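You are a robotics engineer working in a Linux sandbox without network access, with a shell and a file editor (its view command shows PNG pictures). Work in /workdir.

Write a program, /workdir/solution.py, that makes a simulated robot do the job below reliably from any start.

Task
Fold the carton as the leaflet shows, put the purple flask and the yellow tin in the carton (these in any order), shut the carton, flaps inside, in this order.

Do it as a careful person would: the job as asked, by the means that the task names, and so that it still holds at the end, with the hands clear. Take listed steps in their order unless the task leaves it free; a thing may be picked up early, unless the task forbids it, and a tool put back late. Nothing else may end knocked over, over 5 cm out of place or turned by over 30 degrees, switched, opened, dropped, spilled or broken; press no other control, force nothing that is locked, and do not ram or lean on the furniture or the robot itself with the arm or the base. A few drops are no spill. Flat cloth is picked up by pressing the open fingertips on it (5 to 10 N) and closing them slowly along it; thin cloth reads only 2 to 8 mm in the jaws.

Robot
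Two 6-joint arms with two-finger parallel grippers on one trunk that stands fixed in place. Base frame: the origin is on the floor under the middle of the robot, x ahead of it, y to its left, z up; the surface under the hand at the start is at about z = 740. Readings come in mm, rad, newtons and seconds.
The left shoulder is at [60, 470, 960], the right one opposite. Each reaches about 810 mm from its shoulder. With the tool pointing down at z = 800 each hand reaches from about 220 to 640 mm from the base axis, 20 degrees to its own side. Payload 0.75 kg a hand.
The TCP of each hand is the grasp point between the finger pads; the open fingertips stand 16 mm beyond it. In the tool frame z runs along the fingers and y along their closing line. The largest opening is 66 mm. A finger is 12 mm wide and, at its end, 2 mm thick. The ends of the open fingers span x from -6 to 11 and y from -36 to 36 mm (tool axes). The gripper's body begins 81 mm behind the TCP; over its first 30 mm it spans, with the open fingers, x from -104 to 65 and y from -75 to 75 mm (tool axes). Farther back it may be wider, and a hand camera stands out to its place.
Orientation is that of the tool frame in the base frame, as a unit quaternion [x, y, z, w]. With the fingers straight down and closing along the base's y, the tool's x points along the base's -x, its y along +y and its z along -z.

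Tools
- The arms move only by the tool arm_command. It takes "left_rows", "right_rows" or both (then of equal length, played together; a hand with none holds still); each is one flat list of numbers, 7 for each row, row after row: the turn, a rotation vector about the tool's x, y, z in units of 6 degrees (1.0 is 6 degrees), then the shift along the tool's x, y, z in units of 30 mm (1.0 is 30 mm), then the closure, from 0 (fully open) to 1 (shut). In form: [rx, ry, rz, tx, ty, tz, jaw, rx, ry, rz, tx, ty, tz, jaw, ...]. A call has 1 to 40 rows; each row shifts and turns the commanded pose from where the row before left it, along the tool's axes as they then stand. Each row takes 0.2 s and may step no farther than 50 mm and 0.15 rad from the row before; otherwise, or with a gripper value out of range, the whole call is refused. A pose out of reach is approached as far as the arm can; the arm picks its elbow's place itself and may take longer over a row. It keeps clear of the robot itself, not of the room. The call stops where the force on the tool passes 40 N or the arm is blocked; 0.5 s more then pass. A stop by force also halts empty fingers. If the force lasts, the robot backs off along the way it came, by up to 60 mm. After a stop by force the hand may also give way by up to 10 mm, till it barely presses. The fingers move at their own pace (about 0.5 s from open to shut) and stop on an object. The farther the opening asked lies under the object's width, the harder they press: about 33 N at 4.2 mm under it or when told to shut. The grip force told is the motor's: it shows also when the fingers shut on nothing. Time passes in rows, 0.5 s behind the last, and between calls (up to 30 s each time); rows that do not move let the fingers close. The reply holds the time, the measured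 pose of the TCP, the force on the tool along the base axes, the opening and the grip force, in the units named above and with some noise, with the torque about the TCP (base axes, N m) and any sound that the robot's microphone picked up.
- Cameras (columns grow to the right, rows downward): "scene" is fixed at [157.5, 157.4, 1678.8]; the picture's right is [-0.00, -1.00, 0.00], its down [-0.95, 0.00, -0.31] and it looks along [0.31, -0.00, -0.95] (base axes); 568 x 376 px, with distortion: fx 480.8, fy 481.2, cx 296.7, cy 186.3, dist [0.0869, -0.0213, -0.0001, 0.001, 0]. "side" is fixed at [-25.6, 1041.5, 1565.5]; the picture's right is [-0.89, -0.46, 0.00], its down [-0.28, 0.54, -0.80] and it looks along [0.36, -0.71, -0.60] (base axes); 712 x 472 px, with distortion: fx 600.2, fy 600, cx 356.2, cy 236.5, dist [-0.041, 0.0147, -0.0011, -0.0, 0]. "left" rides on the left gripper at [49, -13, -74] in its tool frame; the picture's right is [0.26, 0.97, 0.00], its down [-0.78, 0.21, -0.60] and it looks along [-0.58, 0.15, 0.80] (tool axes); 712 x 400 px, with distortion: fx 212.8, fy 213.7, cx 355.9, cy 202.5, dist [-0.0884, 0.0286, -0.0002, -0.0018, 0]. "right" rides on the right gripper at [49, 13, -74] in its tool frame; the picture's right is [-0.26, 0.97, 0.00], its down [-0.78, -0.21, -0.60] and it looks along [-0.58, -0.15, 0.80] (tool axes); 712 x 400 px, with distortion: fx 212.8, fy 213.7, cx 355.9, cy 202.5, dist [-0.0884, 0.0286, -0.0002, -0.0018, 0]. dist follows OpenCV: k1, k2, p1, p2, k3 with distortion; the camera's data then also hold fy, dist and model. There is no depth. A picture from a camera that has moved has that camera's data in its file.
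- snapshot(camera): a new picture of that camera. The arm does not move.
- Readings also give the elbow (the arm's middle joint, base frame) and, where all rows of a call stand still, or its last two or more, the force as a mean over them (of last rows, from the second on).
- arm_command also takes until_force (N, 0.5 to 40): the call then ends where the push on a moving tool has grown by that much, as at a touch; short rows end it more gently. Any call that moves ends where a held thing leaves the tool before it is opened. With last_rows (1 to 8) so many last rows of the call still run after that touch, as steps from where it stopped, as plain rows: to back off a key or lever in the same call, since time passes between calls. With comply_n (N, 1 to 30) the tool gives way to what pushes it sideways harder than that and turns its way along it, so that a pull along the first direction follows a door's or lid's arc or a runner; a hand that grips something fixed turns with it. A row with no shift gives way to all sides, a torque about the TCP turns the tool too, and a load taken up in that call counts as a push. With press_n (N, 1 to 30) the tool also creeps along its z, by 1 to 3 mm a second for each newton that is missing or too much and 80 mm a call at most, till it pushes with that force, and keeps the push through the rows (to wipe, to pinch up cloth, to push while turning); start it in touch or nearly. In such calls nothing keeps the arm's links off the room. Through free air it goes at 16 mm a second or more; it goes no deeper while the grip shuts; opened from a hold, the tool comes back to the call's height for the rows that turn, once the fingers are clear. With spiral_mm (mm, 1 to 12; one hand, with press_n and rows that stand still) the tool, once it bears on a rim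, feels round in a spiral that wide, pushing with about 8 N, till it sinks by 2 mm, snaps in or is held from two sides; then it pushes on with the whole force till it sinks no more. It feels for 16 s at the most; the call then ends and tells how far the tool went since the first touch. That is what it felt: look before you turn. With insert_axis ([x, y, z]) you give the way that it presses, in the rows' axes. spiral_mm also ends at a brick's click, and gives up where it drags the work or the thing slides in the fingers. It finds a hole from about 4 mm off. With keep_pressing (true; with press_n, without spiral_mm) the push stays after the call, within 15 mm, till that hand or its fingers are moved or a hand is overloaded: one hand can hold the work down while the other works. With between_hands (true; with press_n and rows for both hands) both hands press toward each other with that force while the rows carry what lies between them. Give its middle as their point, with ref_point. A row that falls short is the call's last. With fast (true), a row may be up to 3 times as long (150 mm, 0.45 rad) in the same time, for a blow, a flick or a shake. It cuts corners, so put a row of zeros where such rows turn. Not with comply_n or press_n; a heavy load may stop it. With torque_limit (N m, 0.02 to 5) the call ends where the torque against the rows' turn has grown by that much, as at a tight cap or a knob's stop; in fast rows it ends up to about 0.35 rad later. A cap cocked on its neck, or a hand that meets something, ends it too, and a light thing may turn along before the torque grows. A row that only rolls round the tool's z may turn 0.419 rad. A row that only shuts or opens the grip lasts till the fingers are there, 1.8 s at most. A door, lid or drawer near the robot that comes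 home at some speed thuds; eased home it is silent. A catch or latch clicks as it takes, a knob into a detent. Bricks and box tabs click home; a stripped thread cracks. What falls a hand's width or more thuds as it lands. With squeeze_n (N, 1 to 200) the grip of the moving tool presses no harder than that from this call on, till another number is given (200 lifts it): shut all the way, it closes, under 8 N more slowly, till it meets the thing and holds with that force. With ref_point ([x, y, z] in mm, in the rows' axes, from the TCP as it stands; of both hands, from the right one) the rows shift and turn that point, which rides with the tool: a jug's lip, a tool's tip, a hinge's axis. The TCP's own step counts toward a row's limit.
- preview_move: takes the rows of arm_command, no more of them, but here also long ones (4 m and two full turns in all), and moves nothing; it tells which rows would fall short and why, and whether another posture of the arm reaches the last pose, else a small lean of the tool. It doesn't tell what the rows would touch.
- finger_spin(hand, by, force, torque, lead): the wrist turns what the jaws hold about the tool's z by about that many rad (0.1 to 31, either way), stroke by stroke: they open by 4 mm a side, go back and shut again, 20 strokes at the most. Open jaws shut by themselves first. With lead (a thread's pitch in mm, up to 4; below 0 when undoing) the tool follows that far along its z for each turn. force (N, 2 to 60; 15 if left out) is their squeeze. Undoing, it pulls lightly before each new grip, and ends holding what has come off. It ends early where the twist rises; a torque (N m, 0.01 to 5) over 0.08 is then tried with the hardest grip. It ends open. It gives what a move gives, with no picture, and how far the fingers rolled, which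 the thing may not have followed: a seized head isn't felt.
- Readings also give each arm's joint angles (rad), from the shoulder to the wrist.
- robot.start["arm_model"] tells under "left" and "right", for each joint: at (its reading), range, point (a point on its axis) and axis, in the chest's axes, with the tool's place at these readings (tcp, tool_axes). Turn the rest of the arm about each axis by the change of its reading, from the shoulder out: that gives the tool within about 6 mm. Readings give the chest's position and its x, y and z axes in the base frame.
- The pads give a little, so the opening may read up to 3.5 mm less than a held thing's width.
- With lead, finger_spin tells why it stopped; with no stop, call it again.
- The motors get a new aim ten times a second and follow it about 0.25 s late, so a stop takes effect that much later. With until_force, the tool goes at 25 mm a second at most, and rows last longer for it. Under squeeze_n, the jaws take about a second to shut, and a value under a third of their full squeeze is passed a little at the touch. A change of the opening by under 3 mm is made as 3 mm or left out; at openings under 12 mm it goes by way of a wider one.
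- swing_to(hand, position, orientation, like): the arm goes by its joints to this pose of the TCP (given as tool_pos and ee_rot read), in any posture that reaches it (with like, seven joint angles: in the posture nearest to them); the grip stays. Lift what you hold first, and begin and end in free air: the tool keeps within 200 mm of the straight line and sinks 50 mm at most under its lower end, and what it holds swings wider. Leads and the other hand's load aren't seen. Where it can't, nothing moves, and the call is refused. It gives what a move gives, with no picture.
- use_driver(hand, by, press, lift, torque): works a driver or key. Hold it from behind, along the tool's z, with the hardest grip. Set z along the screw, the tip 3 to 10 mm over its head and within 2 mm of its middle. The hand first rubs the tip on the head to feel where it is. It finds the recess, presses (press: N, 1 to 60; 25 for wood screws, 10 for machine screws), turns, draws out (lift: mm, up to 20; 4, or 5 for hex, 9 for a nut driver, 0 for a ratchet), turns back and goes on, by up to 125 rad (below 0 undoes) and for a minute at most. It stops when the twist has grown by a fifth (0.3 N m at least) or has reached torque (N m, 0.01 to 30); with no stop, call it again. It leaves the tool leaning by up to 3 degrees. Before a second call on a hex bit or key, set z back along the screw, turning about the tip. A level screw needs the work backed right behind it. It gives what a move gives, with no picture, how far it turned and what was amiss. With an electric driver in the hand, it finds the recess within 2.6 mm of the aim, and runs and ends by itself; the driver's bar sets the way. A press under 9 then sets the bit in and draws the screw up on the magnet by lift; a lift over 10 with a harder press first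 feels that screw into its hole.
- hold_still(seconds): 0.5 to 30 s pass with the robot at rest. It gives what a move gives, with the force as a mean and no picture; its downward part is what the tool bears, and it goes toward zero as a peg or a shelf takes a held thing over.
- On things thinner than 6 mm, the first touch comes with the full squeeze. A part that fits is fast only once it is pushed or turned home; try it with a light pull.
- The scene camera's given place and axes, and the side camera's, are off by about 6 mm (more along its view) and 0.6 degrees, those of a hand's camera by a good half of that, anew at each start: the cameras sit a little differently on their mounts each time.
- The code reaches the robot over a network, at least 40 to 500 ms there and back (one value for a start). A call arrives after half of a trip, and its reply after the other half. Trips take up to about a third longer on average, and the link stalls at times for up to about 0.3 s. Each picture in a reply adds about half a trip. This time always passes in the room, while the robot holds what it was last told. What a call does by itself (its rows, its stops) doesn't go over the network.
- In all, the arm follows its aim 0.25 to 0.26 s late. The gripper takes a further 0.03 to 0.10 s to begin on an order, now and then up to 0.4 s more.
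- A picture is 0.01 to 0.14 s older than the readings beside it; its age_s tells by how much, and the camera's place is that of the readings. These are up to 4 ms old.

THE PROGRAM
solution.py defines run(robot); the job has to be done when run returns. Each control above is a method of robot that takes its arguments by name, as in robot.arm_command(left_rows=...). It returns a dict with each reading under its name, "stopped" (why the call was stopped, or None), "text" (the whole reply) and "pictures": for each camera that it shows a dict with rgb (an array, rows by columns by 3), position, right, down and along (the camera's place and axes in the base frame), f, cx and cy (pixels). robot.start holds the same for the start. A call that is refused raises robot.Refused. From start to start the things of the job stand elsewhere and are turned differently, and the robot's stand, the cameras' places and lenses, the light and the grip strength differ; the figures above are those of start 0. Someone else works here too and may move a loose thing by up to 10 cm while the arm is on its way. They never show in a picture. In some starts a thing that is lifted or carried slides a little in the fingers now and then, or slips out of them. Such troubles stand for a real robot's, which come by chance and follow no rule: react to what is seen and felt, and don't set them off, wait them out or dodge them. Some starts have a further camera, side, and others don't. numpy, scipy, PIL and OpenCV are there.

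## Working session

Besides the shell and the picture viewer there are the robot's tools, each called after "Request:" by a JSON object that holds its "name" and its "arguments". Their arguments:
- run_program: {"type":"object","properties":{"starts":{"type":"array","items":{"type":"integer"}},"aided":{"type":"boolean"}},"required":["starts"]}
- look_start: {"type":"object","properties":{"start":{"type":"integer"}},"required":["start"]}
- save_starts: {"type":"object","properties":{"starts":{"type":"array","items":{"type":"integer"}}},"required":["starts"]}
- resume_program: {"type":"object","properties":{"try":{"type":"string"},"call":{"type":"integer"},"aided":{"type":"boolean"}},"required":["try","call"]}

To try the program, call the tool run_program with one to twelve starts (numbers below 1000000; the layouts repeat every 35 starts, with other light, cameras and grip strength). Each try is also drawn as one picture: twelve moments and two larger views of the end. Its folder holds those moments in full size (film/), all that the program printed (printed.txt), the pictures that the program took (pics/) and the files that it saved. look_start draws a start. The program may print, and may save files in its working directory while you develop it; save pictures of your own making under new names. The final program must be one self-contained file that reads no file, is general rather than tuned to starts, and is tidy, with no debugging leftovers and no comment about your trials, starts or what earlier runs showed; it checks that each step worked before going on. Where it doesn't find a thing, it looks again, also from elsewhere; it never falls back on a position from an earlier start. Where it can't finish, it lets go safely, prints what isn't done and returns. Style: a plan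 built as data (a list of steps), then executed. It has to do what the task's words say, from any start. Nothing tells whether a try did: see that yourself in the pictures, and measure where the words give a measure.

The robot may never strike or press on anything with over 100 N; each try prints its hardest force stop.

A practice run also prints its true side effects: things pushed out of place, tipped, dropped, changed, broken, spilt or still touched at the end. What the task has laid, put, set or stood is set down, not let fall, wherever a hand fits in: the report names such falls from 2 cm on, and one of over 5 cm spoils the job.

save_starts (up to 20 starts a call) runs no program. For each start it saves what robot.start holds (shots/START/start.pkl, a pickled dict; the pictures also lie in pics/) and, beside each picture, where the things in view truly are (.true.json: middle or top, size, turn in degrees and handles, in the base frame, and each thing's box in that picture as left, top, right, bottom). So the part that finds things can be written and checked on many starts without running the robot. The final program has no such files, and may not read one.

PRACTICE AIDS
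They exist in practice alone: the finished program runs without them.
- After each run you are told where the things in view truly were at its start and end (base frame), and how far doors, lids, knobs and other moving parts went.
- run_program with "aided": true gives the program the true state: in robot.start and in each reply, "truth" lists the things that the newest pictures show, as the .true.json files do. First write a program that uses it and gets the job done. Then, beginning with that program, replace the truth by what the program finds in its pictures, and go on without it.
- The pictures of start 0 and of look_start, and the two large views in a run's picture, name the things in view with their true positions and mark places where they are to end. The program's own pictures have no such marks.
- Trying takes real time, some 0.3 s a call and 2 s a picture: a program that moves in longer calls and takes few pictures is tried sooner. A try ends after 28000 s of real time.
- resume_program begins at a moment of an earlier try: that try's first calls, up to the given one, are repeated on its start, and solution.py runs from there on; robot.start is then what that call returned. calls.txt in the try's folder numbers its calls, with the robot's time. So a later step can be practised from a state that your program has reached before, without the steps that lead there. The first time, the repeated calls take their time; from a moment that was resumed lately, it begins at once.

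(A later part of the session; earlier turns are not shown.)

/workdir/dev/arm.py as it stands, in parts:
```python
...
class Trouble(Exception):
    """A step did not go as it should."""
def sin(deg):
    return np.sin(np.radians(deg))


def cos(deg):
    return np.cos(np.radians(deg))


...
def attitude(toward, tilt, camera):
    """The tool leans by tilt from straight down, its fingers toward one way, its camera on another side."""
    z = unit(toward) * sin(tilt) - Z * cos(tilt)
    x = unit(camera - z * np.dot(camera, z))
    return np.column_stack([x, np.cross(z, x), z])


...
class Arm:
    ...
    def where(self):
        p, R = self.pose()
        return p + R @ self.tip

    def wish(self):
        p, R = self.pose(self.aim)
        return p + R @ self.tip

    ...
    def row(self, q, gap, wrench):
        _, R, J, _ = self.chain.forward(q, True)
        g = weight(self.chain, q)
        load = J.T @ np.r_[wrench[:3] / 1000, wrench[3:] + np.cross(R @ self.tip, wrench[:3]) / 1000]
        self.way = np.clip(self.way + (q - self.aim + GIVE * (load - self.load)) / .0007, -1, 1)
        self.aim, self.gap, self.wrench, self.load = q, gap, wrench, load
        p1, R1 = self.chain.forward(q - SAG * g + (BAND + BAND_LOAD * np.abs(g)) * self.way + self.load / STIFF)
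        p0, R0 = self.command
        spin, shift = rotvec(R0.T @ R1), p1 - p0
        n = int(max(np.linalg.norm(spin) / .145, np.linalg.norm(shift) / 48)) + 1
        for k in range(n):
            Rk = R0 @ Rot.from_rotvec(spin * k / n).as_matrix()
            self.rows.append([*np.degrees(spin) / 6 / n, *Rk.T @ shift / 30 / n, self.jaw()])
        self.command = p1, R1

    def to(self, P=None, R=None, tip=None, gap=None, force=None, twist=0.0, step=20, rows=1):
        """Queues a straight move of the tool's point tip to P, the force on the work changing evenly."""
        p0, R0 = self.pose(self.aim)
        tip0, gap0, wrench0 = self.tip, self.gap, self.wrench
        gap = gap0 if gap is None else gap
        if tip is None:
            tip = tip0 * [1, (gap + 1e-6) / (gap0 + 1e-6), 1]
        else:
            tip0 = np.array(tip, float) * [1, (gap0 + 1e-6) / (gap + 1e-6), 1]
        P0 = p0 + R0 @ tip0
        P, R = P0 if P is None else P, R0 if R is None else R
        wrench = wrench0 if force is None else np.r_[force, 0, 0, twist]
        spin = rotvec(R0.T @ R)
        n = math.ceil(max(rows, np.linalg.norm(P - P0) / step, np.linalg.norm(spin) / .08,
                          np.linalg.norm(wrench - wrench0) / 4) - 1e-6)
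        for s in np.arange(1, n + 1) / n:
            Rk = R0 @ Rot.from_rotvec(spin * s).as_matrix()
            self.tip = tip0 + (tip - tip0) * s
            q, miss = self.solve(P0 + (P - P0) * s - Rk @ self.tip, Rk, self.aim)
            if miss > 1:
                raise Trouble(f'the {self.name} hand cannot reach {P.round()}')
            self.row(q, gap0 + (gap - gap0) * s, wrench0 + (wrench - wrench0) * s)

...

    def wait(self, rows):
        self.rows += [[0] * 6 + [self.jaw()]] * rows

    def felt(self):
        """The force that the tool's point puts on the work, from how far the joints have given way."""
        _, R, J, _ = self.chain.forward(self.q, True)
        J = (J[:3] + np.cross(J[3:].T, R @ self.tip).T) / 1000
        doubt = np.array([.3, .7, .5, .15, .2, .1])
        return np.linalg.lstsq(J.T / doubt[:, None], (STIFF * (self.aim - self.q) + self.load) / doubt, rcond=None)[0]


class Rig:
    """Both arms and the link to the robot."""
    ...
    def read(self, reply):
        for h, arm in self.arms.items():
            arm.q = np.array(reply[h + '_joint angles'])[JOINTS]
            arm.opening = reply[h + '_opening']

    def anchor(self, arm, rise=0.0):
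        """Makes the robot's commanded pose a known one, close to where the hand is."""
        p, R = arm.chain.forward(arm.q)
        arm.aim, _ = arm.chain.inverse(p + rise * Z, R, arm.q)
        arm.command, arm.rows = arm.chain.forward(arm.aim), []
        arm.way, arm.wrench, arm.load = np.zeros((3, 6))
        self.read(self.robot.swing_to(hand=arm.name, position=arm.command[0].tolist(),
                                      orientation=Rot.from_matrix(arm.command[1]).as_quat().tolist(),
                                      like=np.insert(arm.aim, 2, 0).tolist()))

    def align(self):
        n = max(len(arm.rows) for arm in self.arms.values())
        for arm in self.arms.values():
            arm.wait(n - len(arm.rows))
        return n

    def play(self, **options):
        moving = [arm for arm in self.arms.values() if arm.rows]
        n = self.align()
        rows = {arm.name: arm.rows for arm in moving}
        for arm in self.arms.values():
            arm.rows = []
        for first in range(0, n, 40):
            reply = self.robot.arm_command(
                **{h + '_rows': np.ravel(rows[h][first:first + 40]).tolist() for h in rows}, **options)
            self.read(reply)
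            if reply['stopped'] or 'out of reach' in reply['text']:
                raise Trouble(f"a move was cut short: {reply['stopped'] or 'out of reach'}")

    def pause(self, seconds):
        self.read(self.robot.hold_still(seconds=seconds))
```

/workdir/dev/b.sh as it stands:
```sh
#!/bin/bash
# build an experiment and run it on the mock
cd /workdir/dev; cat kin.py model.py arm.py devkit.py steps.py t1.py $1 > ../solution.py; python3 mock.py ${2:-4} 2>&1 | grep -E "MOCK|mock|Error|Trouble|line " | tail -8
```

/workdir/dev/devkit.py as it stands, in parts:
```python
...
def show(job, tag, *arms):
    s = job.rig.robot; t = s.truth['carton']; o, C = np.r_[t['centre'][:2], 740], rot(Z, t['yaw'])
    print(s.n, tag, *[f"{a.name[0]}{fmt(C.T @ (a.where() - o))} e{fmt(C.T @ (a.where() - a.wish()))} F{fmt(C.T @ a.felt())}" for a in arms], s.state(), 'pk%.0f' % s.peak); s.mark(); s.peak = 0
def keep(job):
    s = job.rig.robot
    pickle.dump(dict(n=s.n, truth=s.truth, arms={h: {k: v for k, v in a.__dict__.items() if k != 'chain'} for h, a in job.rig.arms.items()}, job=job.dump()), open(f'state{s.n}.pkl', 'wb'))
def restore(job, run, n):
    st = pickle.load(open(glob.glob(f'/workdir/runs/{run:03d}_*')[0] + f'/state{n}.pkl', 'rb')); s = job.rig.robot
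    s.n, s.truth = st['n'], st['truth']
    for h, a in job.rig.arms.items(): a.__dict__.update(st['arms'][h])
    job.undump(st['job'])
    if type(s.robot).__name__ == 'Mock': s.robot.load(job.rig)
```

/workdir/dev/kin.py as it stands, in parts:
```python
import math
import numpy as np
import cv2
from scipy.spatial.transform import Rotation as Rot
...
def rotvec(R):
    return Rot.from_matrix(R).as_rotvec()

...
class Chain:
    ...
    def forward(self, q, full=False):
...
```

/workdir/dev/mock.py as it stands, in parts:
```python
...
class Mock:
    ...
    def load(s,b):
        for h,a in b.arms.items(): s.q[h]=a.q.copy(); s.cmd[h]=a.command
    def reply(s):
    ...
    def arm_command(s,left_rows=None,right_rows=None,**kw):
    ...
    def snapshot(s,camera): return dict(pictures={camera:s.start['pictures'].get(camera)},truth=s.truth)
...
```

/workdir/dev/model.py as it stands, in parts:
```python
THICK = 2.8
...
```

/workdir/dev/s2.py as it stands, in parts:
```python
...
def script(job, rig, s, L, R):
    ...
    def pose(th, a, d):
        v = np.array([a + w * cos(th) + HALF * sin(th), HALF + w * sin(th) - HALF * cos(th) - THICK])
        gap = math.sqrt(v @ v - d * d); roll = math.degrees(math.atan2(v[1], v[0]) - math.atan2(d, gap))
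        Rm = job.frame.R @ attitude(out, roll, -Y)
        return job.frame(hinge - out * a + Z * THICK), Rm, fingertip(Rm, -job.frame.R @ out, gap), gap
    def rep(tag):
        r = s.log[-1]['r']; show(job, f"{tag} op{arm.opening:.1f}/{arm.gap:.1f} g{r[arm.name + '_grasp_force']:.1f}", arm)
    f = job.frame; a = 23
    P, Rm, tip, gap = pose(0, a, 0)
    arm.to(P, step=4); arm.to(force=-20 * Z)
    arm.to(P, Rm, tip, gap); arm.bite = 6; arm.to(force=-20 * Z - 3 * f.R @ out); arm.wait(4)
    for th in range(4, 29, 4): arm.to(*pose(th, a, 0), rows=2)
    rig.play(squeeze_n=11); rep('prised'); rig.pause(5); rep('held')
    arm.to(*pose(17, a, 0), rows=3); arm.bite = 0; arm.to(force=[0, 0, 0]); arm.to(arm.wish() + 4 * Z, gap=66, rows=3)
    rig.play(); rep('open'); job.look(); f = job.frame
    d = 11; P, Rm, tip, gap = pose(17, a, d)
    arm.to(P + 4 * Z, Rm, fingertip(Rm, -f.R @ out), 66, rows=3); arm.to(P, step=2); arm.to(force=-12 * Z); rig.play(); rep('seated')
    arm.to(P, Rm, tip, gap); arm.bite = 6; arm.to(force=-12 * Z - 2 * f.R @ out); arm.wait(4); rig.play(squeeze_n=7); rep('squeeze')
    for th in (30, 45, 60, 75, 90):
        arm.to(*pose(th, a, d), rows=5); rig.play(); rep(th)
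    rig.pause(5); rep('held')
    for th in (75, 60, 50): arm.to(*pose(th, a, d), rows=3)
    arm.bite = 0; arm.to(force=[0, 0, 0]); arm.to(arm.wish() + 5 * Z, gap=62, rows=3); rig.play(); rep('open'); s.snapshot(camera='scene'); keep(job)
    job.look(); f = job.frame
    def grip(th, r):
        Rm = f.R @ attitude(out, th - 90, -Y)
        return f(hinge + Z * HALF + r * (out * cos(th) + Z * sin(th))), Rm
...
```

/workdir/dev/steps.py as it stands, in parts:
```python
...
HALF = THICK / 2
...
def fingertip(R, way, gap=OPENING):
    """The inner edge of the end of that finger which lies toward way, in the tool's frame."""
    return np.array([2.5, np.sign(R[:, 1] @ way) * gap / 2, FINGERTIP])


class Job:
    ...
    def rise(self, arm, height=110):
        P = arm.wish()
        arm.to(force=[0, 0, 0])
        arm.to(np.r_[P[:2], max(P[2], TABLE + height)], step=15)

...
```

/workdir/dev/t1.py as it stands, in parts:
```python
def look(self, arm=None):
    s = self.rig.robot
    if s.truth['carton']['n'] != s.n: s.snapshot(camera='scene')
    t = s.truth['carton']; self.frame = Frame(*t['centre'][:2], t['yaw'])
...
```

```bash
cd /workdir/dev; python3 - <<'E'
s=open('s2.py').read()
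s=s[:s.index("    rig.play(squeeze_n=11)")]+'''    arm.wait(10)
    arm.to(*pose(14, a, 0), rows=3); arm.bite = 0; arm.to(force=-5 * Z, gap=66, rows=3)
    d = 8; P, Rm, tip, gap = pose(12, a, d)
    arm.to(P, Rm, fingertip(Rm, -f.R @ out), 66, rows=3); arm.to(force=-20 * Z); rig.play(squeeze_n=11); rep('seated')
    arm.to(P, Rm, tip, gap); arm.bite = 6; arm.to(force=-20 * Z - 2 * f.R @ out); arm.wait(4); rig.play(squeeze_n=9); rep('squeeze')
    for th in (30, 45, 55, 65):
        arm.to(*pose(th, a, d), rows=4); rig.play(); rep(th)
    rig.pause(3); rep('held')
    arm.to(*pose(45, a, d), rows=3)
    arm.bite = 0; arm.to(force=[0, 0, 0]); arm.to(arm.wish() + 3 * Z, gap=66, rows=3)
    Rm = f.R @ attitude(out, 0, -Y)
    arm.to(f(hinge + out * 12 + 6 * Z), Rm, [2.5, 0, 16], 60, rows=5); rig.play(); rep('straddle'); s.snapshot(camera='scene'); keep(job)
    job.look(); f = job.frame
    def grip(th, r):
        Rm = f.R @ attitude(out, th - 90, -Y)
        return f(hinge + Z * HALF + r * (out * cos(th) + Z * sin(th))), Rm
    arm.to(f(hinge - out * 3 + THICK * Z), Rm, fingertip(Rm, -f.R @ out, 40), 40, rows=4); arm.to(force=-5 * Z); rig.play(squeeze_n=200); rep('crease')
    for gap in (28, 18, 9):
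        arm.to(f(hinge - out * 1.4 + (THICK + (34 - gap) / 6) * Z), gap=gap, rows=3); rig.play(); rep(gap)
    arm.to(*grip(90, 8), tip=[2.5, 0, 16], gap=3, rows=2); arm.bite = 3; arm.wait(4); rig.play(); rep('pinched')
    for th in (105, 120, 132, 140):
        arm.to(*grip(th, 8), rows=4); rig.play(); rep(th)
    rig.pause(6); rep('held')
    for th in (110, 85): arm.to(*grip(th, 8), rows=4)
    arm.bite = 0; arm.to(force=[0, 0, 0], gap=30, rows=3); job.rise(arm, 70); rig.play(); s.snapshot(camera='scene'); show(job, 'end'); keep(job)
'''
open('s2.py','w').write(s)
E
./b.sh s2.py
```

```text
mock time 53.60000000000001
```

Request:
{"name": "resume_program", "arguments": {"try": "018_start4", "call": 6, "aided": true}}

```text
start 4: the program crashed; ended at 46 s after 15 calls; force stops 0; side effects: kit box right side is still touched; picture: runs/020_start4/film.png
truly, at the start (base frame, mm): carton middle [344.0, -38.0, 741.0], turned 6.0 degrees; purple flask middle [524.0, 21.0, 753.0], turned 123.0 degrees; carton inside top [344.0, -36.0, 743.0], turned 6.0 degrees; yellow tin middle [525.0, -186.0, 753.0], turned -146.0 degrees; carton lid middle [324.0, 142.0, 741.0], turned to 0.0 degrees (shut 90.0, open 0.0); carton back wall middle [334.0, 55.0, 741.0], turned to -0.0 degrees (shut 90.0, open 0.0); carton right lid wing middle [414.0, 155.0, 741.0], turned to 0.0 degrees (shut 90.0, open 0.0); carton left lid wing middle [233.0, 135.0, 741.0], turned to 0.0 degrees (shut 90.0, open 0.0); carton right back ear middle [434.0, 65.0, 741.0], turned to 0.0 degrees (shut 90.0, open 0.0); carton lid flap middle [314.0, 225.0, 741.0], turned to 0.0 degrees (shut 90.0, open 0.0); carton inner wall middle [360.0, -175.0, 741.0], turned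 to 0.0 degrees (shut 90.0, open 0.0); carton left back ear middle [234.0, 43.0, 741.0], turned to 0.0 degrees (shut 90.0, open 0.0); carton wall top middle [357.0, -153.0, 741.0], turned to 0.0 degrees (shut 90.0, open 0.0); carton front wall middle [355.0, -130.0, 741.0], turned to -0.0 degrees (shut 90.0, open 0.0); carton left front ear middle [255.0, -143.0, 741.0], turned to 0.0 degrees (shut 90.0, open 0.0); battery cell middle [350.0, -372.0, 752.0], turned -90.0 degrees
truly, at the end (base frame, mm): carton middle [320.0, -44.0, 741.0], turned 5.0 degrees; purple flask middle [524.0, 21.0, 753.0], turned 123.0 degrees; carton inside top [320.0, -42.0, 743.0], turned 5.0 degrees; yellow tin middle [525.0, -186.0, 753.0], turned -146.0 degrees; carton right side middle [412.0, -35.0, 757.0], turned to 53.1 degrees (shut 90.0, open 0.0); carton right front ear middle [421.0, -129.0, 757.0], turned to 0.1 degrees (shut 90.0, open 0.0); carton front wall middle [328.0, -136.0, 742.0], turned to 0.3 degrees (shut 90.0, open 0.0); carton right back ear middle [404.0, 57.0, 757.0], turned to 0.0 degrees (shut 90.0, open 0.0); carton wall top middle [331.0, -159.0, 742.0], turned to -0.0 degrees (shut 90.0, open 0.0); carton inner wall middle [333.0, -181.0, 742.0], turned to -0.0 degrees (shut 90.0, open 0.0); carton back wall middle [311.0, 49.0, 742.0], turned to 0.1 degrees (shut 90.0, open 0.0); carton lid middle [303.0, 137.0, 742.0], turned to -0.1 degrees (shut 90.0, open 0.0); carton lid flap middle [295.0, 220.0, 742.0], turned to -0.0 degrees (shut 90.0, open 0.0); carton right lid wing middle [394.0, 148.0, 742.0], turned to 0.2 degrees (shut 90.0, open 0.0); carton left side middle [220.0, -53.0, 742.0], turned to 0.3 degrees (shut 90.0, open 0.0); carton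 left lid wing middle [212.0, 131.0, 742.0], turned to 0.0 degrees (shut 90.0, open 0.0)
truly, parts that move: carton lid turns from 90 (shut) to 0 (open) degrees: 0 at the start, -0.1 to 0 on the way, -0.1 at the end; carton back wall turns from 90 (shut) to 0 (open) degrees: -0 at the start, -0 to 0.1 on the way, 0.1 at the end; carton right lid wing turns from 90 (shut) to 0 (open) degrees: 0 at the start, 0 to 0.2 on the way, 0.2 at the end; carton left lid wing turns from 90 (shut) to 0 (open) degrees: 0 at the start, 0 to 0 on the way, 0 at the end; carton right back ear turns from 90 (shut) to 0 (open) degrees: 0 at the start, 0 to 0.1 on the way, 0 at the end; carton lid flap turns from 90 (shut) to 0 (open) degrees: 0 at the start, 0 to 0 on the way, -0 at the end; carton inner wall turns from 90 (shut) to 0 (open) degrees: 0 at the start, 0 to 0 on the way, -0 at the end; carton left back ear turns from 90 (shut) to 0 (open) degrees: 0 at the start, 0 to 0 on the way, 0 at the end
9 seated op63.5/66.0 g0.0 r(61.9 -34.7 2.2) e(-0.7 -0.3 -0.6) F(-0.6 -0.6 -17.5) C340,-39,741 y6 t0 side+=10 pk27
10 squeeze op55.9/60.1 g2.9 r(60.8 -34.9 2.1) e(-0.8 -0.6 -0.7) F(-1.3 0.8 -20.0) C341,-39,741 y6 t0  pk17
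11 30 op54.1/58.4 g4.9 r(60.6 -33.8 2.2) e(-2.6 -1.5 -0.6) F(-0.4 0.8 -19.9) C340,-40,741 y5 t0 side+=26 pk20
12 45 op51.9/55.9 g5.7 r(61.4 -33.8 1.7) e(-4.0 -2.2 -1.1) F(-0.5 0.5 -18.6) C338,-41,741 y5 t0 side+=39 pk20
13 55 op49.4/53.7 g4.8 r(62.2 -33.4 1.8) e(-3.1 -1.9 -1.0) F(0.5 1.1 -19.9) C338,-41,741 y5 t0 side+=47 pk19
14 65 op46.5/51.1 g4.7 r(63.1 -34.4 1.3) e(-3.2 -2.8 -1.5) F(1.3 1.9 -19.9) C337,-41,741 y5 t0 side+=55 pk17
15 held op46.4/51.1 g5.0 r(64.6 -34.5 2.2) e(-2.7 -2.8 -0.6) F(1.2 2.1 -20.7) C336,-41,741 y5 t0  pk15
16 straddle op60.0/60.0 g0.1 r(106.5 -28.5 6.7) e(0.6 0.0 0.6) F(-0.8 -0.4 0.5) C333,-42,741 y4 t0 side+=28 pk20
18 crease op39.7/40.0 g0.1 r(78.0 -33.6 1.6) e(-0.5 1.4 -1.3) F(-1.6 -2.3 -1.7) C333,-42,741 y4 t0  pk9
19 28 op28.1/28.0 g0.0 r(86.5 -34.3 4.6) e(0.4 0.1 0.8) F(-0.3 -0.0 -5.1) C327,-43,742 y4 t0  pk15
20 18 op19.9/18.0 g7.2 r(91.5 -34.0 10.1) e(2.9 1.2 4.6) F(-1.1 -0.4 -7.2) C324,-44,741 y5 t0 side+=37 pk19
   ! 21 stopped in row 3 (right hand): the held thing left the tool; the commanded pose is now the measured one
Traceback (most recent call last):
  File "solution.py", line 535, in run
    script(job, rig, s, job.left, job.right)
    ~~~~~~^^^^^^^^^^^^^^^^^^^^^^^^^^^^^^^^^^
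  File "solution.py", line 571, in script
    arm.to(f(hinge - out * 1.4 + (THICK + (34 - gap) / 6) * Z), gap=gap, rows=3); rig.play(); rep(gap)
                                                                                  ~~~~~~~~^^
  File "solution.py", line 278, in play
    raise Trouble(f"a move was cut short: {reply['stopped'] or 'out of reach'}")
<run_path>.Trouble: a move was cut short: stopped in row 3 (right hand): the held thing left the tool; the commanded pose is now the measured one
```

```bash
cd /workdir/dev; python3 - <<'E'
s=open('arm.py').read()
a=s.index("        p0, R0 = self.command\n"); b=s.index("    def to(self")
s=s[:a]+'''        p0, R0, _ = self.rows[-1] if self.rows else self.sent
        spin = rotvec(R0.T @ R1)
        n = int(max(np.linalg.norm(spin) / .145, np.linalg.norm(p1 - p0) / 48)) + 1
        for s in np.arange(1, n + 1) / n:
            self.rows.append((p0 + (p1 - p0) * s, R0 @ Rot.from_rotvec(spin * s).as_matrix(), self.jaw()))

'''+s[b:]
a=s.index("    def wait(self"); b=s.index("    def felt(self")
s=s[:a]+'''    def wait(self, rows):
        self.rows += [(*(self.rows[-1] if self.rows else self.sent)[:2], self.jaw())] * rows

    def encode(self, rows):
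        flat = []
        for p, R, jaw in rows:
            p0, R0, _ = self.sent
            flat += [*np.degrees(rotvec(R0.T @ R)) / 6, *R0.T @ (p - p0) / 30, jaw]
            self.sent = p, R, jaw
        return [float(v) for v in flat]

'''+s[b:]
s=s.replace("arm.command, arm.rows = arm.chain.forward(arm.aim), []","arm.sent, arm.rows = (*arm.chain.forward(arm.aim), 0), []").replace("arm.command[","arm.sent[")
a=s.index("    def play(self"); b=s.index("    def pause(self")
s=s[:a]+'''    def play(self, **options):
        """Sends the queued rows. Card that gives way in the jaws stops a call; the rest is then sent again."""
        moving = [arm for arm in self.arms.values() if arm.rows]
        n, first = self.align(), 0
        rows = {arm: arm.rows for arm in moving}
        for arm in self.arms.values():
            arm.rows = []
        for _ in range(n // 40 + 8):
            if first >= n:
                return
            reply = self.robot.arm_command(
                **{arm.name + '_rows': arm.encode(rows[arm][first:first + 40]) for arm in rows}, **options)
            self.read(reply)
            if 'left the tool' in (reply['stopped'] or ''):
                first += max(int(re.search(r'row (\\d+)', reply['text'])[1]) - 2, 0)
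                for arm in rows:
                    arm.sent = (np.array(reply[arm.name + '_tool_pos']), Rot.from_quat(reply[arm.name + '_ee_rot']).as_matrix(), 0)
            elif reply['stopped'] or 'out of reach' in reply['text']:
                break
            else:
                first += 40
        raise Trouble(f"a move was cut short: {reply['stopped'] or 'out of reach'}")

'''+s[b:]
open('arm.py','w').write(s)
s=open('kin.py').read().replace("import math\n","import math\nimport re\n"); open('kin.py','w').write(s)
s=open('mock.py').read().replace("s.cmd[h]=a.command","s.cmd[h]=a.sent[:2]"); open('mock.py','w').write(s)
s=open('devkit.py').read().replace("a.__dict__.update(st['arms'][h])","a.__dict__.update(st['arms'][h]); a.sent = st['arms'][h].get('sent') or (*a.command, 0)"); open('devkit.py','w').write(s)
s=open('s2.py').read()
s=s[:s.index("    for th in range(4, 29, 4)")]+'''    for th in range(5, 31, 5): arm.to(*pose(th, a, 0), rows=2)
    arm.wait(12)
    arm.bite = 0; arm.to(force=-8 * Z, gap=66, rows=3)
    d = 7; P, Rm, tip, gap = pose(11, a, d)
    arm.to(P, Rm, fingertip(Rm, -f.R @ out), 66, rows=3); arm.to(force=-20 * Z); rig.play(squeeze_n=11); rep('seated')
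    arm.to(P, Rm, tip, gap); arm.bite = 10; arm.to(force=-20 * Z - 2 * f.R @ out); arm.wait(3); rig.play(squeeze_n=8); rep('squeeze')
    for th, N in ((30, 20), (50, 19), (70, 16), (90, 13)):
        arm.to(*pose(th, a, d), force=-N * Z - 2 * f.R @ out, rows=4); rig.play(); rep(th)
    keep(job)
    for k in (.25, .5, .75, 1):
        arm.bite = 10 - 7 * k
        arm.to(*pose(90, a + (1.4 - a) * k, d + (35.2 - d) * min(1, k * 1.1) ** .7 if k < 1 else 36.6), force=-8 * Z, rows=4); rig.play(squeeze_n=15); rep(f'k{k} roll{np.degrees(np.arccos(-arm.pose()[1][2, 2])):.0f}')
    def grip(th, r):
        Rm = f.R @ attitude(out, th - 90, -Y)
        return f(hinge + Z * HALF + r * (out * cos(th) + Z * sin(th))), Rm
    arm.to(*grip(90, 5), tip=[2.5, 0, 16], gap=3, rows=2); arm.bite = 3; arm.wait(3); rig.play(squeeze_n=200); rep('pinched')
    arm.to(force=-5 * Z)
    for th in (105, 120, 132, 140):
        arm.to(*grip(th, 7), rows=4); rig.play(); rep(th)
    rig.pause(6); rep('held')
    for th in (110, 85): arm.to(*grip(th, 7), rows=4)
    arm.bite = 0; arm.to(force=[0, 0, 0], gap=30, rows=3); job.rise(arm, 70); rig.play(); s.snapshot(camera='scene'); show(job, 'end'); keep(job)
'''
open('s2.py','w').write(s)
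E
./b.sh s2.py
```

```text
mock time 46.20000000000002
```

Request:
{"name": "resume_program", "arguments": {"try": "018_start4", "call": 6, "aided": true}}

```text
start 4: the program ran to its end; ended at 56 s after 20 calls; force stops 0; side effects: none; picture: runs/021_start4/film.png
truly, at the start (base frame, mm): carton middle [344.0, -38.0, 741.0], turned 6.0 degrees; purple flask middle [524.0, 21.0, 753.0], turned 123.0 degrees; carton inside top [344.0, -36.0, 743.0], turned 6.0 degrees; yellow tin middle [525.0, -186.0, 753.0], turned -146.0 degrees; carton lid middle [324.0, 142.0, 741.0], turned to 0.0 degrees (shut 90.0, open 0.0); carton back wall middle [334.0, 55.0, 741.0], turned to -0.0 degrees (shut 90.0, open 0.0); carton right lid wing middle [414.0, 155.0, 741.0], turned to 0.0 degrees (shut 90.0, open 0.0); carton left lid wing middle [233.0, 135.0, 741.0], turned to 0.0 degrees (shut 90.0, open 0.0); carton right back ear middle [434.0, 65.0, 741.0], turned to 0.0 degrees (shut 90.0, open 0.0); carton lid flap middle [314.0, 225.0, 741.0], turned to 0.0 degrees (shut 90.0, open 0.0); carton inner wall middle [360.0, -175.0, 741.0], turned to 0.0 degrees (shut 90.0, open 0.0); carton left back ear middle [234.0, 43.0, 741.0], turned to 0.0 degrees (shut 90.0, open 0.0); carton wall top middle [357.0, -153.0, 741.0], turned to 0.0 degrees (shut 90.0, open 0.0); carton front wall middle [355.0, -130.0, 741.0], turned to -0.0 degrees (shut 90.0, open 0.0); carton left front ear middle [255.0, -143.0, 741.0], turned to 0.0 degrees (shut 90.0, open 0.0); battery cell middle [350.0, -372.0, 752.0], turned -90.0 degrees
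truly, at the end (base frame, mm): carton middle [353.0, -38.0, 742.0], turned 7.0 degrees; purple flask middle [524.0, 21.0, 753.0], turned 123.0 degrees; carton inside top [353.0, -37.0, 743.0], turned 7.0 degrees; yellow tin middle [525.0, -186.0, 753.0], turned -146.0 degrees; carton right side middle [452.0, -26.0, 745.0], turned to 11.3 degrees (shut 90.0, open 0.0); carton right front ear middle [464.0, -119.0, 745.0], turned to 0.1 degrees (shut 90.0, open 0.0); carton front wall middle [365.0, -131.0, 742.0], turned to 0.1 degrees (shut 90.0, open 0.0); carton wall top middle [367.0, -153.0, 742.0], turned to -0.0 degrees (shut 90.0, open 0.0); carton right back ear middle [440.0, 66.0, 745.0], turned to 0.0 degrees (shut 90.0, open 0.0); carton inner wall middle [370.0, -175.0, 742.0], turned to -0.0 degrees (shut 90.0, open 0.0); carton back wall middle [341.0, 54.0, 742.0], turned to -0.0 degrees (shut 90.0, open 0.0); carton lid middle [330.0, 142.0, 742.0], turned to 0.0 degrees (shut 90.0, open 0.0); carton lid flap middle [320.0, 225.0, 741.0], turned to -0.0 degrees (shut 90.0, open 0.0); carton left lid wing middle [239.0, 133.0, 742.0], turned to 0.0 degrees (shut 90.0, open 0.0); carton right lid wing middle [420.0, 155.0, 742.0], turned to 0.0 degrees (shut 90.0, open 0.0); carton left side middle [253.0, -51.0, 742.0], turned to 0.1 degrees (shut 90.0, open 0.0)
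truly, parts that move: carton lid turns from 90 (shut) to 0 (open) degrees: 0 at the start, -0.1 to 0 on the way, 0 at the end; carton back wall turns from 90 (shut) to 0 (open) degrees: -0 at the start, -0 to 0.1 on the way, -0 at the end; carton right lid wing turns from 90 (shut) to 0 (open) degrees: 0 at the start, 0 to 0 on the way, 0 at the end; carton left lid wing turns from 90 (shut) to 0 (open) degrees: 0 at the start, 0 to 0 on the way, 0 at the end; carton right back ear turns from 90 (shut) to 0 (open) degrees: 0 at the start, 0 to 0.1 on the way, 0 at the end; carton lid flap turns from 90 (shut) to 0 (open) degrees: 0 at the start, 0 to 0 on the way, -0 at the end; carton inner wall turns from 90 (shut) to 0 (open) degrees: 0 at the start, 0 to 0 on the way, -0 at the end; carton left back ear turns from 90 (shut) to 0 (open) degrees: 0 at the start, 0 to 0 on the way, 0 at the end
9 seated op64.4/66.0 g0.0 r(68.2 -32.9 1.9) e(-1.0 -0.1 -0.9) F(-0.3 -0.7 -18.0) C334,-40,741 y5 t0 side+=9 pk26
10 squeeze op49.8/60.3 g0.0 r(63.9 -34.5 2.5) e(-4.2 -0.7 -0.3) F(0.8 1.6 -20.4) C335,-39,741 y5 t0  pk12
11 30 op49.0/58.5 g0.2 r(63.6 -34.5 1.5) e(-4.5 -0.7 -1.3) F(0.8 1.1 -20.4) C335,-39,741 y5 t0 side+=11 pk19
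12 50 op45.0/55.0 g0.1 r(64.3 -33.8 1.3) e(-4.9 -0.9 -1.5) F(1.0 0.6 -18.5) C334,-40,741 y5 t0  pk18
13 70 op41.0/49.9 g0.0 r(64.8 -33.0 1.4) e(-4.5 -1.1 -1.4) F(1.6 0.9 -14.9) C334,-41,741 y5 t0  pk15
14 90 op32.7/43.4 g0.1 r(64.9 -32.9 -0.6) e(-4.5 -1.1 -3.4) F(3.7 2.8 -13.4) C334,-41,741 y5 t0  pk16
15 k0.25 roll36 op28.9/36.9 g0.0 r(65.8 -33.0 0.4) e(-3.9 -0.7 -2.4) F(2.2 0.4 -7.3) C339,-40,741 y5 t0  pk8
16 k0.5 roll28 op22.4/29.5 g0.1 r(66.9 -33.2 0.9) e(-4.6 -0.0 -2.0) F(2.8 0.4 -7.8) C342,-40,741 y6 t0  pk19
17 k0.75 roll19 op15.4/20.1 g0.0 r(68.8 -33.1 2.4) e(-4.0 0.7 -0.4) F(3.3 0.7 -9.3) C346,-39,741 y6 t0  pk19
18 k1 roll0 op0.0/2.8 g1.9 r(69.9 -34.0 1.9) e(-1.7 0.4 -0.9) F(1.3 0.5 -8.5) C352,-39,741 y7 t0  pk21
19 pinched op0.0/3.0 g0.1 r(71.9 -34.9 2.4) e(-1.2 -0.5 -4.0) F(-0.0 -0.3 -6.0) C352,-39,742 y7 t0  pk12
20 105 op0.0/3.0 g0.1 r(67.9 -36.1 3.4) e(-3.3 -1.6 -4.7) F(0.7 -0.1 -1.8) C352,-39,742 y7 t0  pk19
21 120 op0.0/3.0 g0.1 r(67.4 -37.2 2.9) e(-3.2 -2.7 -4.5) F(1.3 0.5 -1.8) C351,-39,742 y7 t0  pk15
22 132 op0.0/3.0 g0.1 r(67.4 -37.1 3.1) e(-1.9 -2.6 -3.5) F(1.0 0.8 -2.0) C351,-39,741 y7 t0  pk6
23 140 op0.0/3.0 g0.0 r(67.1 -36.4 3.1) e(-1.6 -1.9 -2.8) F(1.3 1.0 -3.4) C351,-39,741 y7 t0  pk7
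24 held op0.0/3.0 g0.0 r(67.5 -36.7 2.7) e(-1.2 -2.2 -3.2) F(0.1 0.4 -3.6) C351,-39,741 y7 t0  pk7
26 end C353,-38,742 y7 t0  pk7
```

```bash
cd /workdir/dev; python3 - <<'E'
s=open('arm.py').read()
s=s.replace('''        p, R = self.pose()
        return p + R @ self.tip
''','''        p, R = self.pose()
        return p + R @ (self.tip * [1, self.opening / max(self.gap, 1), 1])
''')
open('arm.py','w').write(s)
s=open('s2.py').read()
a=s.index("    arm.wait(12)"); b=s.index("    for th, N in")
s=s[:a]+'''    rig.play(squeeze_n=11); rep('prised')
    arm.wait(8)
    arm.bite = 0; arm.to(gap=66, rows=3)
    d = 6; P, Rm, tip, gap = pose(12, a, d)
    arm.to(P, Rm, fingertip(Rm, -f.R @ out), 66, rows=3); rig.play(); rep('seated')
    arm.to(P, Rm, tip, gap); arm.bite = 12; arm.wait(3); rig.play(squeeze_n=8); rep('squeeze')
'''+s[b:]
s=s.replace("arm.bite = 10 - 7 * k","arm.bite = 12 - 9 * k")
open('s2.py','w').write(s)
E
./b.sh s2.py
```

```text
mock time 44.20000000000001
```

Request:
{"name": "resume_program", "arguments": {"try": "018_start4", "call": 6, "aided": true}}

```text
start 4: the program ran to its end; ended at 59 s after 20 calls; force stops 0; side effects: none; picture: runs/022_start4/film.png
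truly, at the start (base frame, mm): carton middle [344.0, -38.0, 741.0], turned 6.0 degrees; purple flask middle [524.0, 21.0, 753.0], turned 123.0 degrees; carton inside top [344.0, -36.0, 743.0], turned 6.0 degrees; yellow tin middle [525.0, -186.0, 753.0], turned -146.0 degrees; carton lid middle [324.0, 142.0, 741.0], turned to 0.0 degrees (shut 90.0, open 0.0); carton back wall middle [334.0, 55.0, 741.0], turned to -0.0 degrees (shut 90.0, open 0.0); carton right lid wing middle [414.0, 155.0, 741.0], turned to 0.0 degrees (shut 90.0, open 0.0); carton left lid wing middle [233.0, 135.0, 741.0], turned to 0.0 degrees (shut 90.0, open 0.0); carton right back ear middle [434.0, 65.0, 741.0], turned to 0.0 degrees (shut 90.0, open 0.0); carton lid flap middle [314.0, 225.0, 741.0], turned to 0.0 degrees (shut 90.0, open 0.0); carton inner wall middle [360.0, -175.0, 741.0], turned to 0.0 degrees (shut 90.0, open 0.0); carton left back ear middle [234.0, 43.0, 741.0], turned to 0.0 degrees (shut 90.0, open 0.0); carton wall top middle [357.0, -153.0, 741.0], turned to 0.0 degrees (shut 90.0, open 0.0); carton front wall middle [355.0, -130.0, 741.0], turned to -0.0 degrees (shut 90.0, open 0.0); carton left front ear middle [255.0, -143.0, 741.0], turned to 0.0 degrees (shut 90.0, open 0.0); battery cell middle [350.0, -372.0, 752.0], turned -90.0 degrees
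truly, at the end (base frame, mm): carton middle [348.0, -36.0, 741.0], turned 6.0 degrees; purple flask middle [524.0, 21.0, 753.0], turned 123.0 degrees; carton inside top [347.0, -34.0, 743.0], turned 6.0 degrees; yellow tin middle [525.0, -186.0, 753.0], turned -146.0 degrees; carton right side middle [446.0, -25.0, 749.0], turned to 23.9 degrees (shut 90.0, open 0.0); carton right front ear middle [456.0, -119.0, 749.0], turned to 0.1 degrees (shut 90.0, open 0.0); carton front wall middle [358.0, -129.0, 742.0], turned to 0.2 degrees (shut 90.0, open 0.0); carton wall top middle [361.0, -151.0, 742.0], turned to -0.0 degrees (shut 90.0, open 0.0); carton right back ear middle [435.0, 67.0, 749.0], turned to 0.0 degrees (shut 90.0, open 0.0); carton inner wall middle [363.0, -173.0, 742.0], turned to -0.0 degrees (shut 90.0, open 0.0); carton lid middle [327.0, 144.0, 742.0], turned to 0.0 degrees (shut 90.0, open 0.0); carton back wall middle [337.0, 57.0, 741.0], turned to 0.0 degrees (shut 90.0, open 0.0); carton lid flap middle [318.0, 227.0, 742.0], turned to -0.0 degrees (shut 90.0, open 0.0); carton right lid wing middle [418.0, 157.0, 742.0], turned to 0.1 degrees (shut 90.0, open 0.0); carton left lid wing middle [236.0, 136.0, 742.0], turned to -0.0 degrees (shut 90.0, open 0.0); carton left side middle [248.0, -48.0, 742.0], turned to 0.1 degrees (shut 90.0, open 0.0)
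truly, parts that move: carton lid turns from 90 (shut) to 0 (open) degrees: 0 at the start, 0 to 0 on the way, 0 at the end; carton back wall turns from 90 (shut) to 0 (open) degrees: -0 at the start, -0 to 0.1 on the way, 0 at the end; carton right lid wing turns from 90 (shut) to 0 (open) degrees: 0 at the start, 0 to 0.1 on the way, 0.1 at the end; carton left lid wing turns from 90 (shut) to 0 (open) degrees: 0 at the start, 0 to 0 on the way, -0 at the end; carton right back ear turns from 90 (shut) to 0 (open) degrees: 0 at the start, 0 to 0 on the way, 0 at the end; carton lid flap turns from 90 (shut) to 0 (open) degrees: 0 at the start, 0 to 0 on the way, -0 at the end; carton inner wall turns from 90 (shut) to 0 (open) degrees: 0 at the start, 0 to 0 on the way, -0 at the end; carton left back ear turns from 90 (shut) to 0 (open) degrees: 0 at the start, 0 to 0 on the way, 0 at the end
8 prised op59.1/58.9 g9.2 r(57.2 -35.5 2.7) e(-4.5 -2.2 -0.1) F(0.6 1.9 -21.4) C341,-40,741 y6 t0 side+=30 pk19
9 seated op65.9/66.0 g0.2 r(60.9 -35.3 1.7) e(-6.4 -2.7 -1.1) F(1.7 3.1 -21.1) C336,-40,741 y5 t0 side+=10 pk31
10 squeeze op58.0/60.4 g5.4 r(60.4 -35.0 1.6) e(-5.8 -2.4 -1.2) F(1.2 2.4 -19.5) C337,-40,741 y5 t0  pk15
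11 30 op56.2/58.6 g5.3 r(61.2 -34.6 2.1) e(-5.0 -2.0 -0.7) F(3.2 3.0 -22.9) C337,-40,741 y5 t0 side+=27 pk17
12 50 op52.6/55.1 g6.0 r(61.5 -35.0 2.3) e(-4.8 -2.4 -0.5) F(3.0 2.4 -20.8) C337,-40,741 y5 t0 side+=46 pk17
13 70 op39.0/50.0 g0.0 r(71.4 -35.4 3.0) e(-2.3 -2.5 0.2) F(4.4 2.7 -16.0) C330,-39,741 y4 t0 side+=24 pk10
14 90 op31.0/43.6 g0.2 r(71.9 -34.4 3.4) e(-0.8 -1.6 0.6) F(2.5 1.9 -12.3) C331,-39,741 y4 t0  pk17
15 k0.25 roll37 op28.7/37.2 g0.0 r(72.3 -35.4 3.9) e(-0.1 -0.9 1.1) F(3.5 1.5 -8.6) C336,-38,741 y5 t0  pk5
16 k0.5 roll29 op22.0/29.8 g0.0 r(75.2 -36.5 2.9) e(-0.6 -1.2 0.1) F(3.3 1.3 -8.3) C338,-37,741 y5 t0  pk18
17 k0.75 roll20 op14.1/20.3 g0.2 r(74.0 -36.5 2.7) e(-1.6 -0.4 -0.1) F(3.2 1.0 -8.7) C343,-37,741 y6 t0  pk18
18 k1 roll0 op0.0/2.8 g24.8 r(75.0 -38.4 1.6) e(-0.3 -0.5 -1.2) F(-0.3 -0.7 -5.6) C348,-36,741 y7 t0  pk19
19 pinched op0.0/3.0 g25.1 r(74.6 -39.2 3.0) e(-2.1 -1.3 -3.4) F(0.7 0.3 -6.2) C348,-36,742 y7 t0  pk6
20 105 op0.0/3.0 g24.8 r(72.9 -38.4 3.4) e(-3.6 -1.7 -4.7) F(2.2 1.2 -3.9) C347,-36,742 y6 t0  pk19
21 120 op0.0/3.0 g25.2 r(72.1 -38.8 3.7) e(-2.8 -2.1 -3.7) F(2.2 1.0 -2.9) C347,-36,742 y6 t0  pk17
22 132 op0.0/3.0 g25.8 r(71.4 -38.3 2.5) e(-2.4 -2.6 -4.1) F(1.6 1.1 -2.8) C347,-37,741 y6 t0  pk7
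23 140 op0.0/3.0 g24.7 r(71.8 -38.1 2.6) e(-1.2 -1.4 -3.3) F(-1.9 -1.3 -0.4) C347,-36,741 y6 t0  pk8
24 held op0.0/3.0 g24.7 r(71.8 -38.8 2.6) e(-1.1 -2.1 -3.4) F(-2.4 -1.4 -1.1) C347,-36,741 y6 t0  pk8
26 end C348,-36,741 y6 t0  pk7
```

```bash
cd /workdir/dev; python3 - <<'E'
s=open('s2.py').read()
a=s.index("    for th, N in"); b=s.index("    def grip")
s=s[:a]+'''    a = 21
    for th in (30, 50): arm.to(*pose(th, a, d), rows=4)
    arm.wait(10); rig.play(); rep('B1'); d = 15
    arm.to(*pose(24, a, d), rows=6); rig.play(); rep('back')
    for th in (50, 75): arm.to(*pose(th, a, d), rows=4)
    rig.play(); rep('B2'); keep(job)
    for th, a, d in ((78, 15, 23), (82, 9, 29), (86, 4, 34), (90, 1.4, 36.6)):
        arm.to(*pose(th, a, d), force=-10 * Z, rows=3); rig.play(squeeze_n=14); rep(f'{th} roll{np.degrees(np.arccos(-arm.pose()[1][2, 2])):.0f}')
'''+s[b:]
open('s2.py','w').write(s)
E
./b.sh s2.py
```

```text
mock time 45.8
```

Request:
{"name": "resume_program", "arguments": {"try": "018_start4", "call": 6, "aided": true}}

```text
start 4: the program ran to its end; ended at 62 s after 19 calls; force stops 0; side effects: none; picture: runs/023_start4/film.png
truly, at the start (base frame, mm): carton middle [344.0, -38.0, 741.0], turned 6.0 degrees; purple flask middle [524.0, 21.0, 753.0], turned 123.0 degrees; carton inside top [344.0, -36.0, 743.0], turned 6.0 degrees; yellow tin middle [525.0, -186.0, 753.0], turned -146.0 degrees; carton lid middle [324.0, 142.0, 741.0], turned to 0.0 degrees (shut 90.0, open 0.0); carton back wall middle [334.0, 55.0, 741.0], turned to -0.0 degrees (shut 90.0, open 0.0); carton right lid wing middle [414.0, 155.0, 741.0], turned to 0.0 degrees (shut 90.0, open 0.0); carton left lid wing middle [233.0, 135.0, 741.0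], turned to 0.0 degrees (shut 90.0, open 0.0); carton right back ear middle [434.0, 65.0, 741.0], turned to 0.0 degrees (shut 90.0, open 0.0); carton lid flap middle [314.0, 225.0, 741.0], turned to 0.0 degrees (shut 90.0, open 0.0); carton inner wall middle [360.0, -175.0, 741.0], turned to 0.0 degrees (shut 90.0, open 0.0); carton left back ear middle [234.0, 43.0, 741.0], turned to 0.0 degrees (shut 90.0, open 0.0); carton wall top middle [357.0, -153.0, 741.0], turned to 0.0 degrees (shut 90.0, open 0.0); carton front wall middle [355.0, -130.0, 741.0], turned to -0.0 degrees (shut 90.0, open 0.0); carton left front ear middle [255.0, -143.0, 741.0], turned to 0.0 degrees (shut 90.0, open 0.0); battery cell middle [350.0, -372.0, 752.0], turned -90.0 degrees
truly, at the end (base frame, mm): carton middle [314.0, -40.0, 741.0], turned 4.0 degrees; purple flask middle [524.0, 21.0, 753.0], turned 123.0 degrees; carton inside top [313.0, -38.0, 743.0], turned 4.0 degrees; yellow tin middle [525.0, -186.0, 753.0], turned -146.0 degrees; carton right side middle [414.0, -33.0, 745.0], turned to 9.7 degrees (shut 90.0, open 0.0); carton right front ear middle [420.0, -127.0, 745.0], turned to 0.6 degrees (shut 90.0, open 0.0); carton right back ear middle [407.0, 60.0, 745.0], turned to 0.1 degrees (shut 90.0, open 0.0); carton front wall middle [320.0, -133.0, 742.0], turned to 0.8 degrees (shut 90.0, open 0.0); carton wall top middle [322.0, -155.0, 742.0], turned to 0.0 degrees (shut 90.0, open 0.0); carton lid middle [301.0, 141.0, 742.0], turned to 0.0 degrees (shut 90.0, open 0.0); carton lid flap middle [295.0, 224.0, 742.0], turned to -0.0 degrees (shut 90.0, open 0.0); carton inner wall middle [323.0, -177.0, 742.0], turned to -0.0 degrees (shut 90.0, open 0.0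); carton right lid wing middle [391.0, 150.0, 742.0], turned to 0.6 degrees (shut 90.0, open 0.0); carton back wall middle [307.0, 53.0, 741.0], turned to -0.0 degrees (shut 90.0, open 0.0); carton left lid wing middle [209.0, 137.0, 742.0], turned to -0.0 degrees (shut 90.0, open 0.0); carton left side middle [213.0, -47.0, 742.0], turned to 0.1 degrees (shut 90.0, open 0.0)
truly, parts that move: carton lid turns from 90 (shut) to 0 (open) degrees: 0 at the start, 0 to 0.5 on the way, 0 at the end; carton back wall turns from 90 (shut) to 0 (open) degrees: -0 at the start, -0 to 2.8 on the way, -0 at the end; carton right lid wing turns from 90 (shut) to 0 (open) degrees: 0 at the start, 0 to 0.6 on the way, 0.6 at the end; carton left lid wing turns from 90 (shut) to 0 (open) degrees: 0 at the start, 0 to 0 on the way, -0 at the end; carton right back ear turns from 90 (shut) to 0 (open) degrees: 0 at the start, 0 to 0.1 on the way, 0.1 at the end; carton lid flap turns from 90 (shut) to 0 (open) degrees: 0 at the start, 0 to 0 on the way, -0 at the end; carton inner wall turns from 90 (shut) to 0 (open) degrees: 0 at the start, 0 to 0 on the way, -0 at the end; carton left back ear turns from 90 (shut) to 0 (open) degrees: 0 at the start, 0 to 0 on the way, 0 at the end
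8 prised op56.6/58.9 g6.9 r(59.2 -35.6 2.2) e(-3.5 -2.2 -0.7) F(-0.8 0.9 -19.1) C340,-40,741 y6 t0 side+=29 pk14
9 seated op65.9/66.0 g0.4 r(63.3 -35.9 1.8) e(-5.9 -3.1 -1.0) F(0.6 2.4 -19.2) C334,-40,741 y5 t0 side+=9 pk32
10 squeeze op55.3/60.4 g5.5 r(62.9 -36.2 1.8) e(-4.1 -1.5 -1.0) F(1.0 2.1 -19.9) C336,-38,741 y5 t0  pk14
11 B1 op50.4/53.3 g6.2 r(62.8 -35.8 1.9) e(-6.3 -1.2 -0.9) F(2.9 2.1 -22.0) C336,-38,741 y5 t0 side+=44 pk16
12 back op52.8/55.7 g6.7 r(66.6 -36.0 1.8) e(-3.4 -1.3 -1.0) F(0.3 2.0 -20.4) C335,-38,741 y5 t0 side+=6 pk33
13 B2 op47.7/45.1 g5.2 r(65.2 -35.7 2.6) e(-6.4 -2.1 -0.2) F(2.6 2.9 -23.2) C334,-38,741 y4 t0 side+=51 pk17
14 78 roll23 op34.4/36.3 g12.8 r(83.3 -36.0 2.8) e(-2.4 -2.1 0.0) F(4.5 3.2 -13.2) C326,-38,742 y4 t0 side+=27 pk18
15 82 roll19 op34.2/26.5 g13.2 r(83.7 -36.1 2.8) e(-6.9 -1.5 -0.0) F(4.5 3.2 -14.2) C327,-37,742 y4 t0 side+=23 pk25
16 86 roll12 op34.2/15.3 g12.8 r(83.4 -35.1 2.8) e(-11.2 -0.7 -0.0) F(2.7 1.8 -12.9) C328,-37,742 y4 t1 side+=16 pk23
17 90 roll0 op27.6/2.8 g11.3 r(89.7 -36.9 2.4) e(-9.5 -2.4 -0.4) F(-1.3 0.4 -9.8) C326,-37,748 y4 t5 side+=11 pk14
18 pinched op0.0/3.0 g24.1 r(117.4 -35.8 6.0) e(2.7 -2.5 -0.4) F(-0.2 1.5 -11.2) C312,-39,748 y4 t5  pk11
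19 105 op0.0/3.0 g23.9 r(117.3 -34.3 6.3) e(-1.6 -1.7 -1.9) F(1.6 1.5 -5.4) C307,-36,750 y2 t6 back=2 pk19
20 120 op0.0/3.0 g23.5 r(116.5 -32.4 5.1) e(-2.2 -1.6 -2.4) F(2.1 1.2 -4.2) C306,-36,753 y1 t8  pk16
21 132 op0.0/3.0 g23.2 r(115.7 -32.6 2.4) e(-1.9 -1.8 -4.2) F(1.2 0.8 -2.1) C306,-36,758 y1 t11  pk6
22 140 op0.0/3.0 g24.0 r(117.0 -32.5 2.6) e(-1.8 -1.6 -3.3) F(0.2 -0.1 -1.9) C304,-36,744 y1 t1  pk7
23 held op0.0/3.0 g23.2 r(116.9 -32.3 3.2) e(-2.0 -1.3 -2.7) F(0.7 0.1 -3.8) C304,-36,743 y1 t1  pk8
25 end C314,-40,741 y4 t0 side+=10 pk7
```

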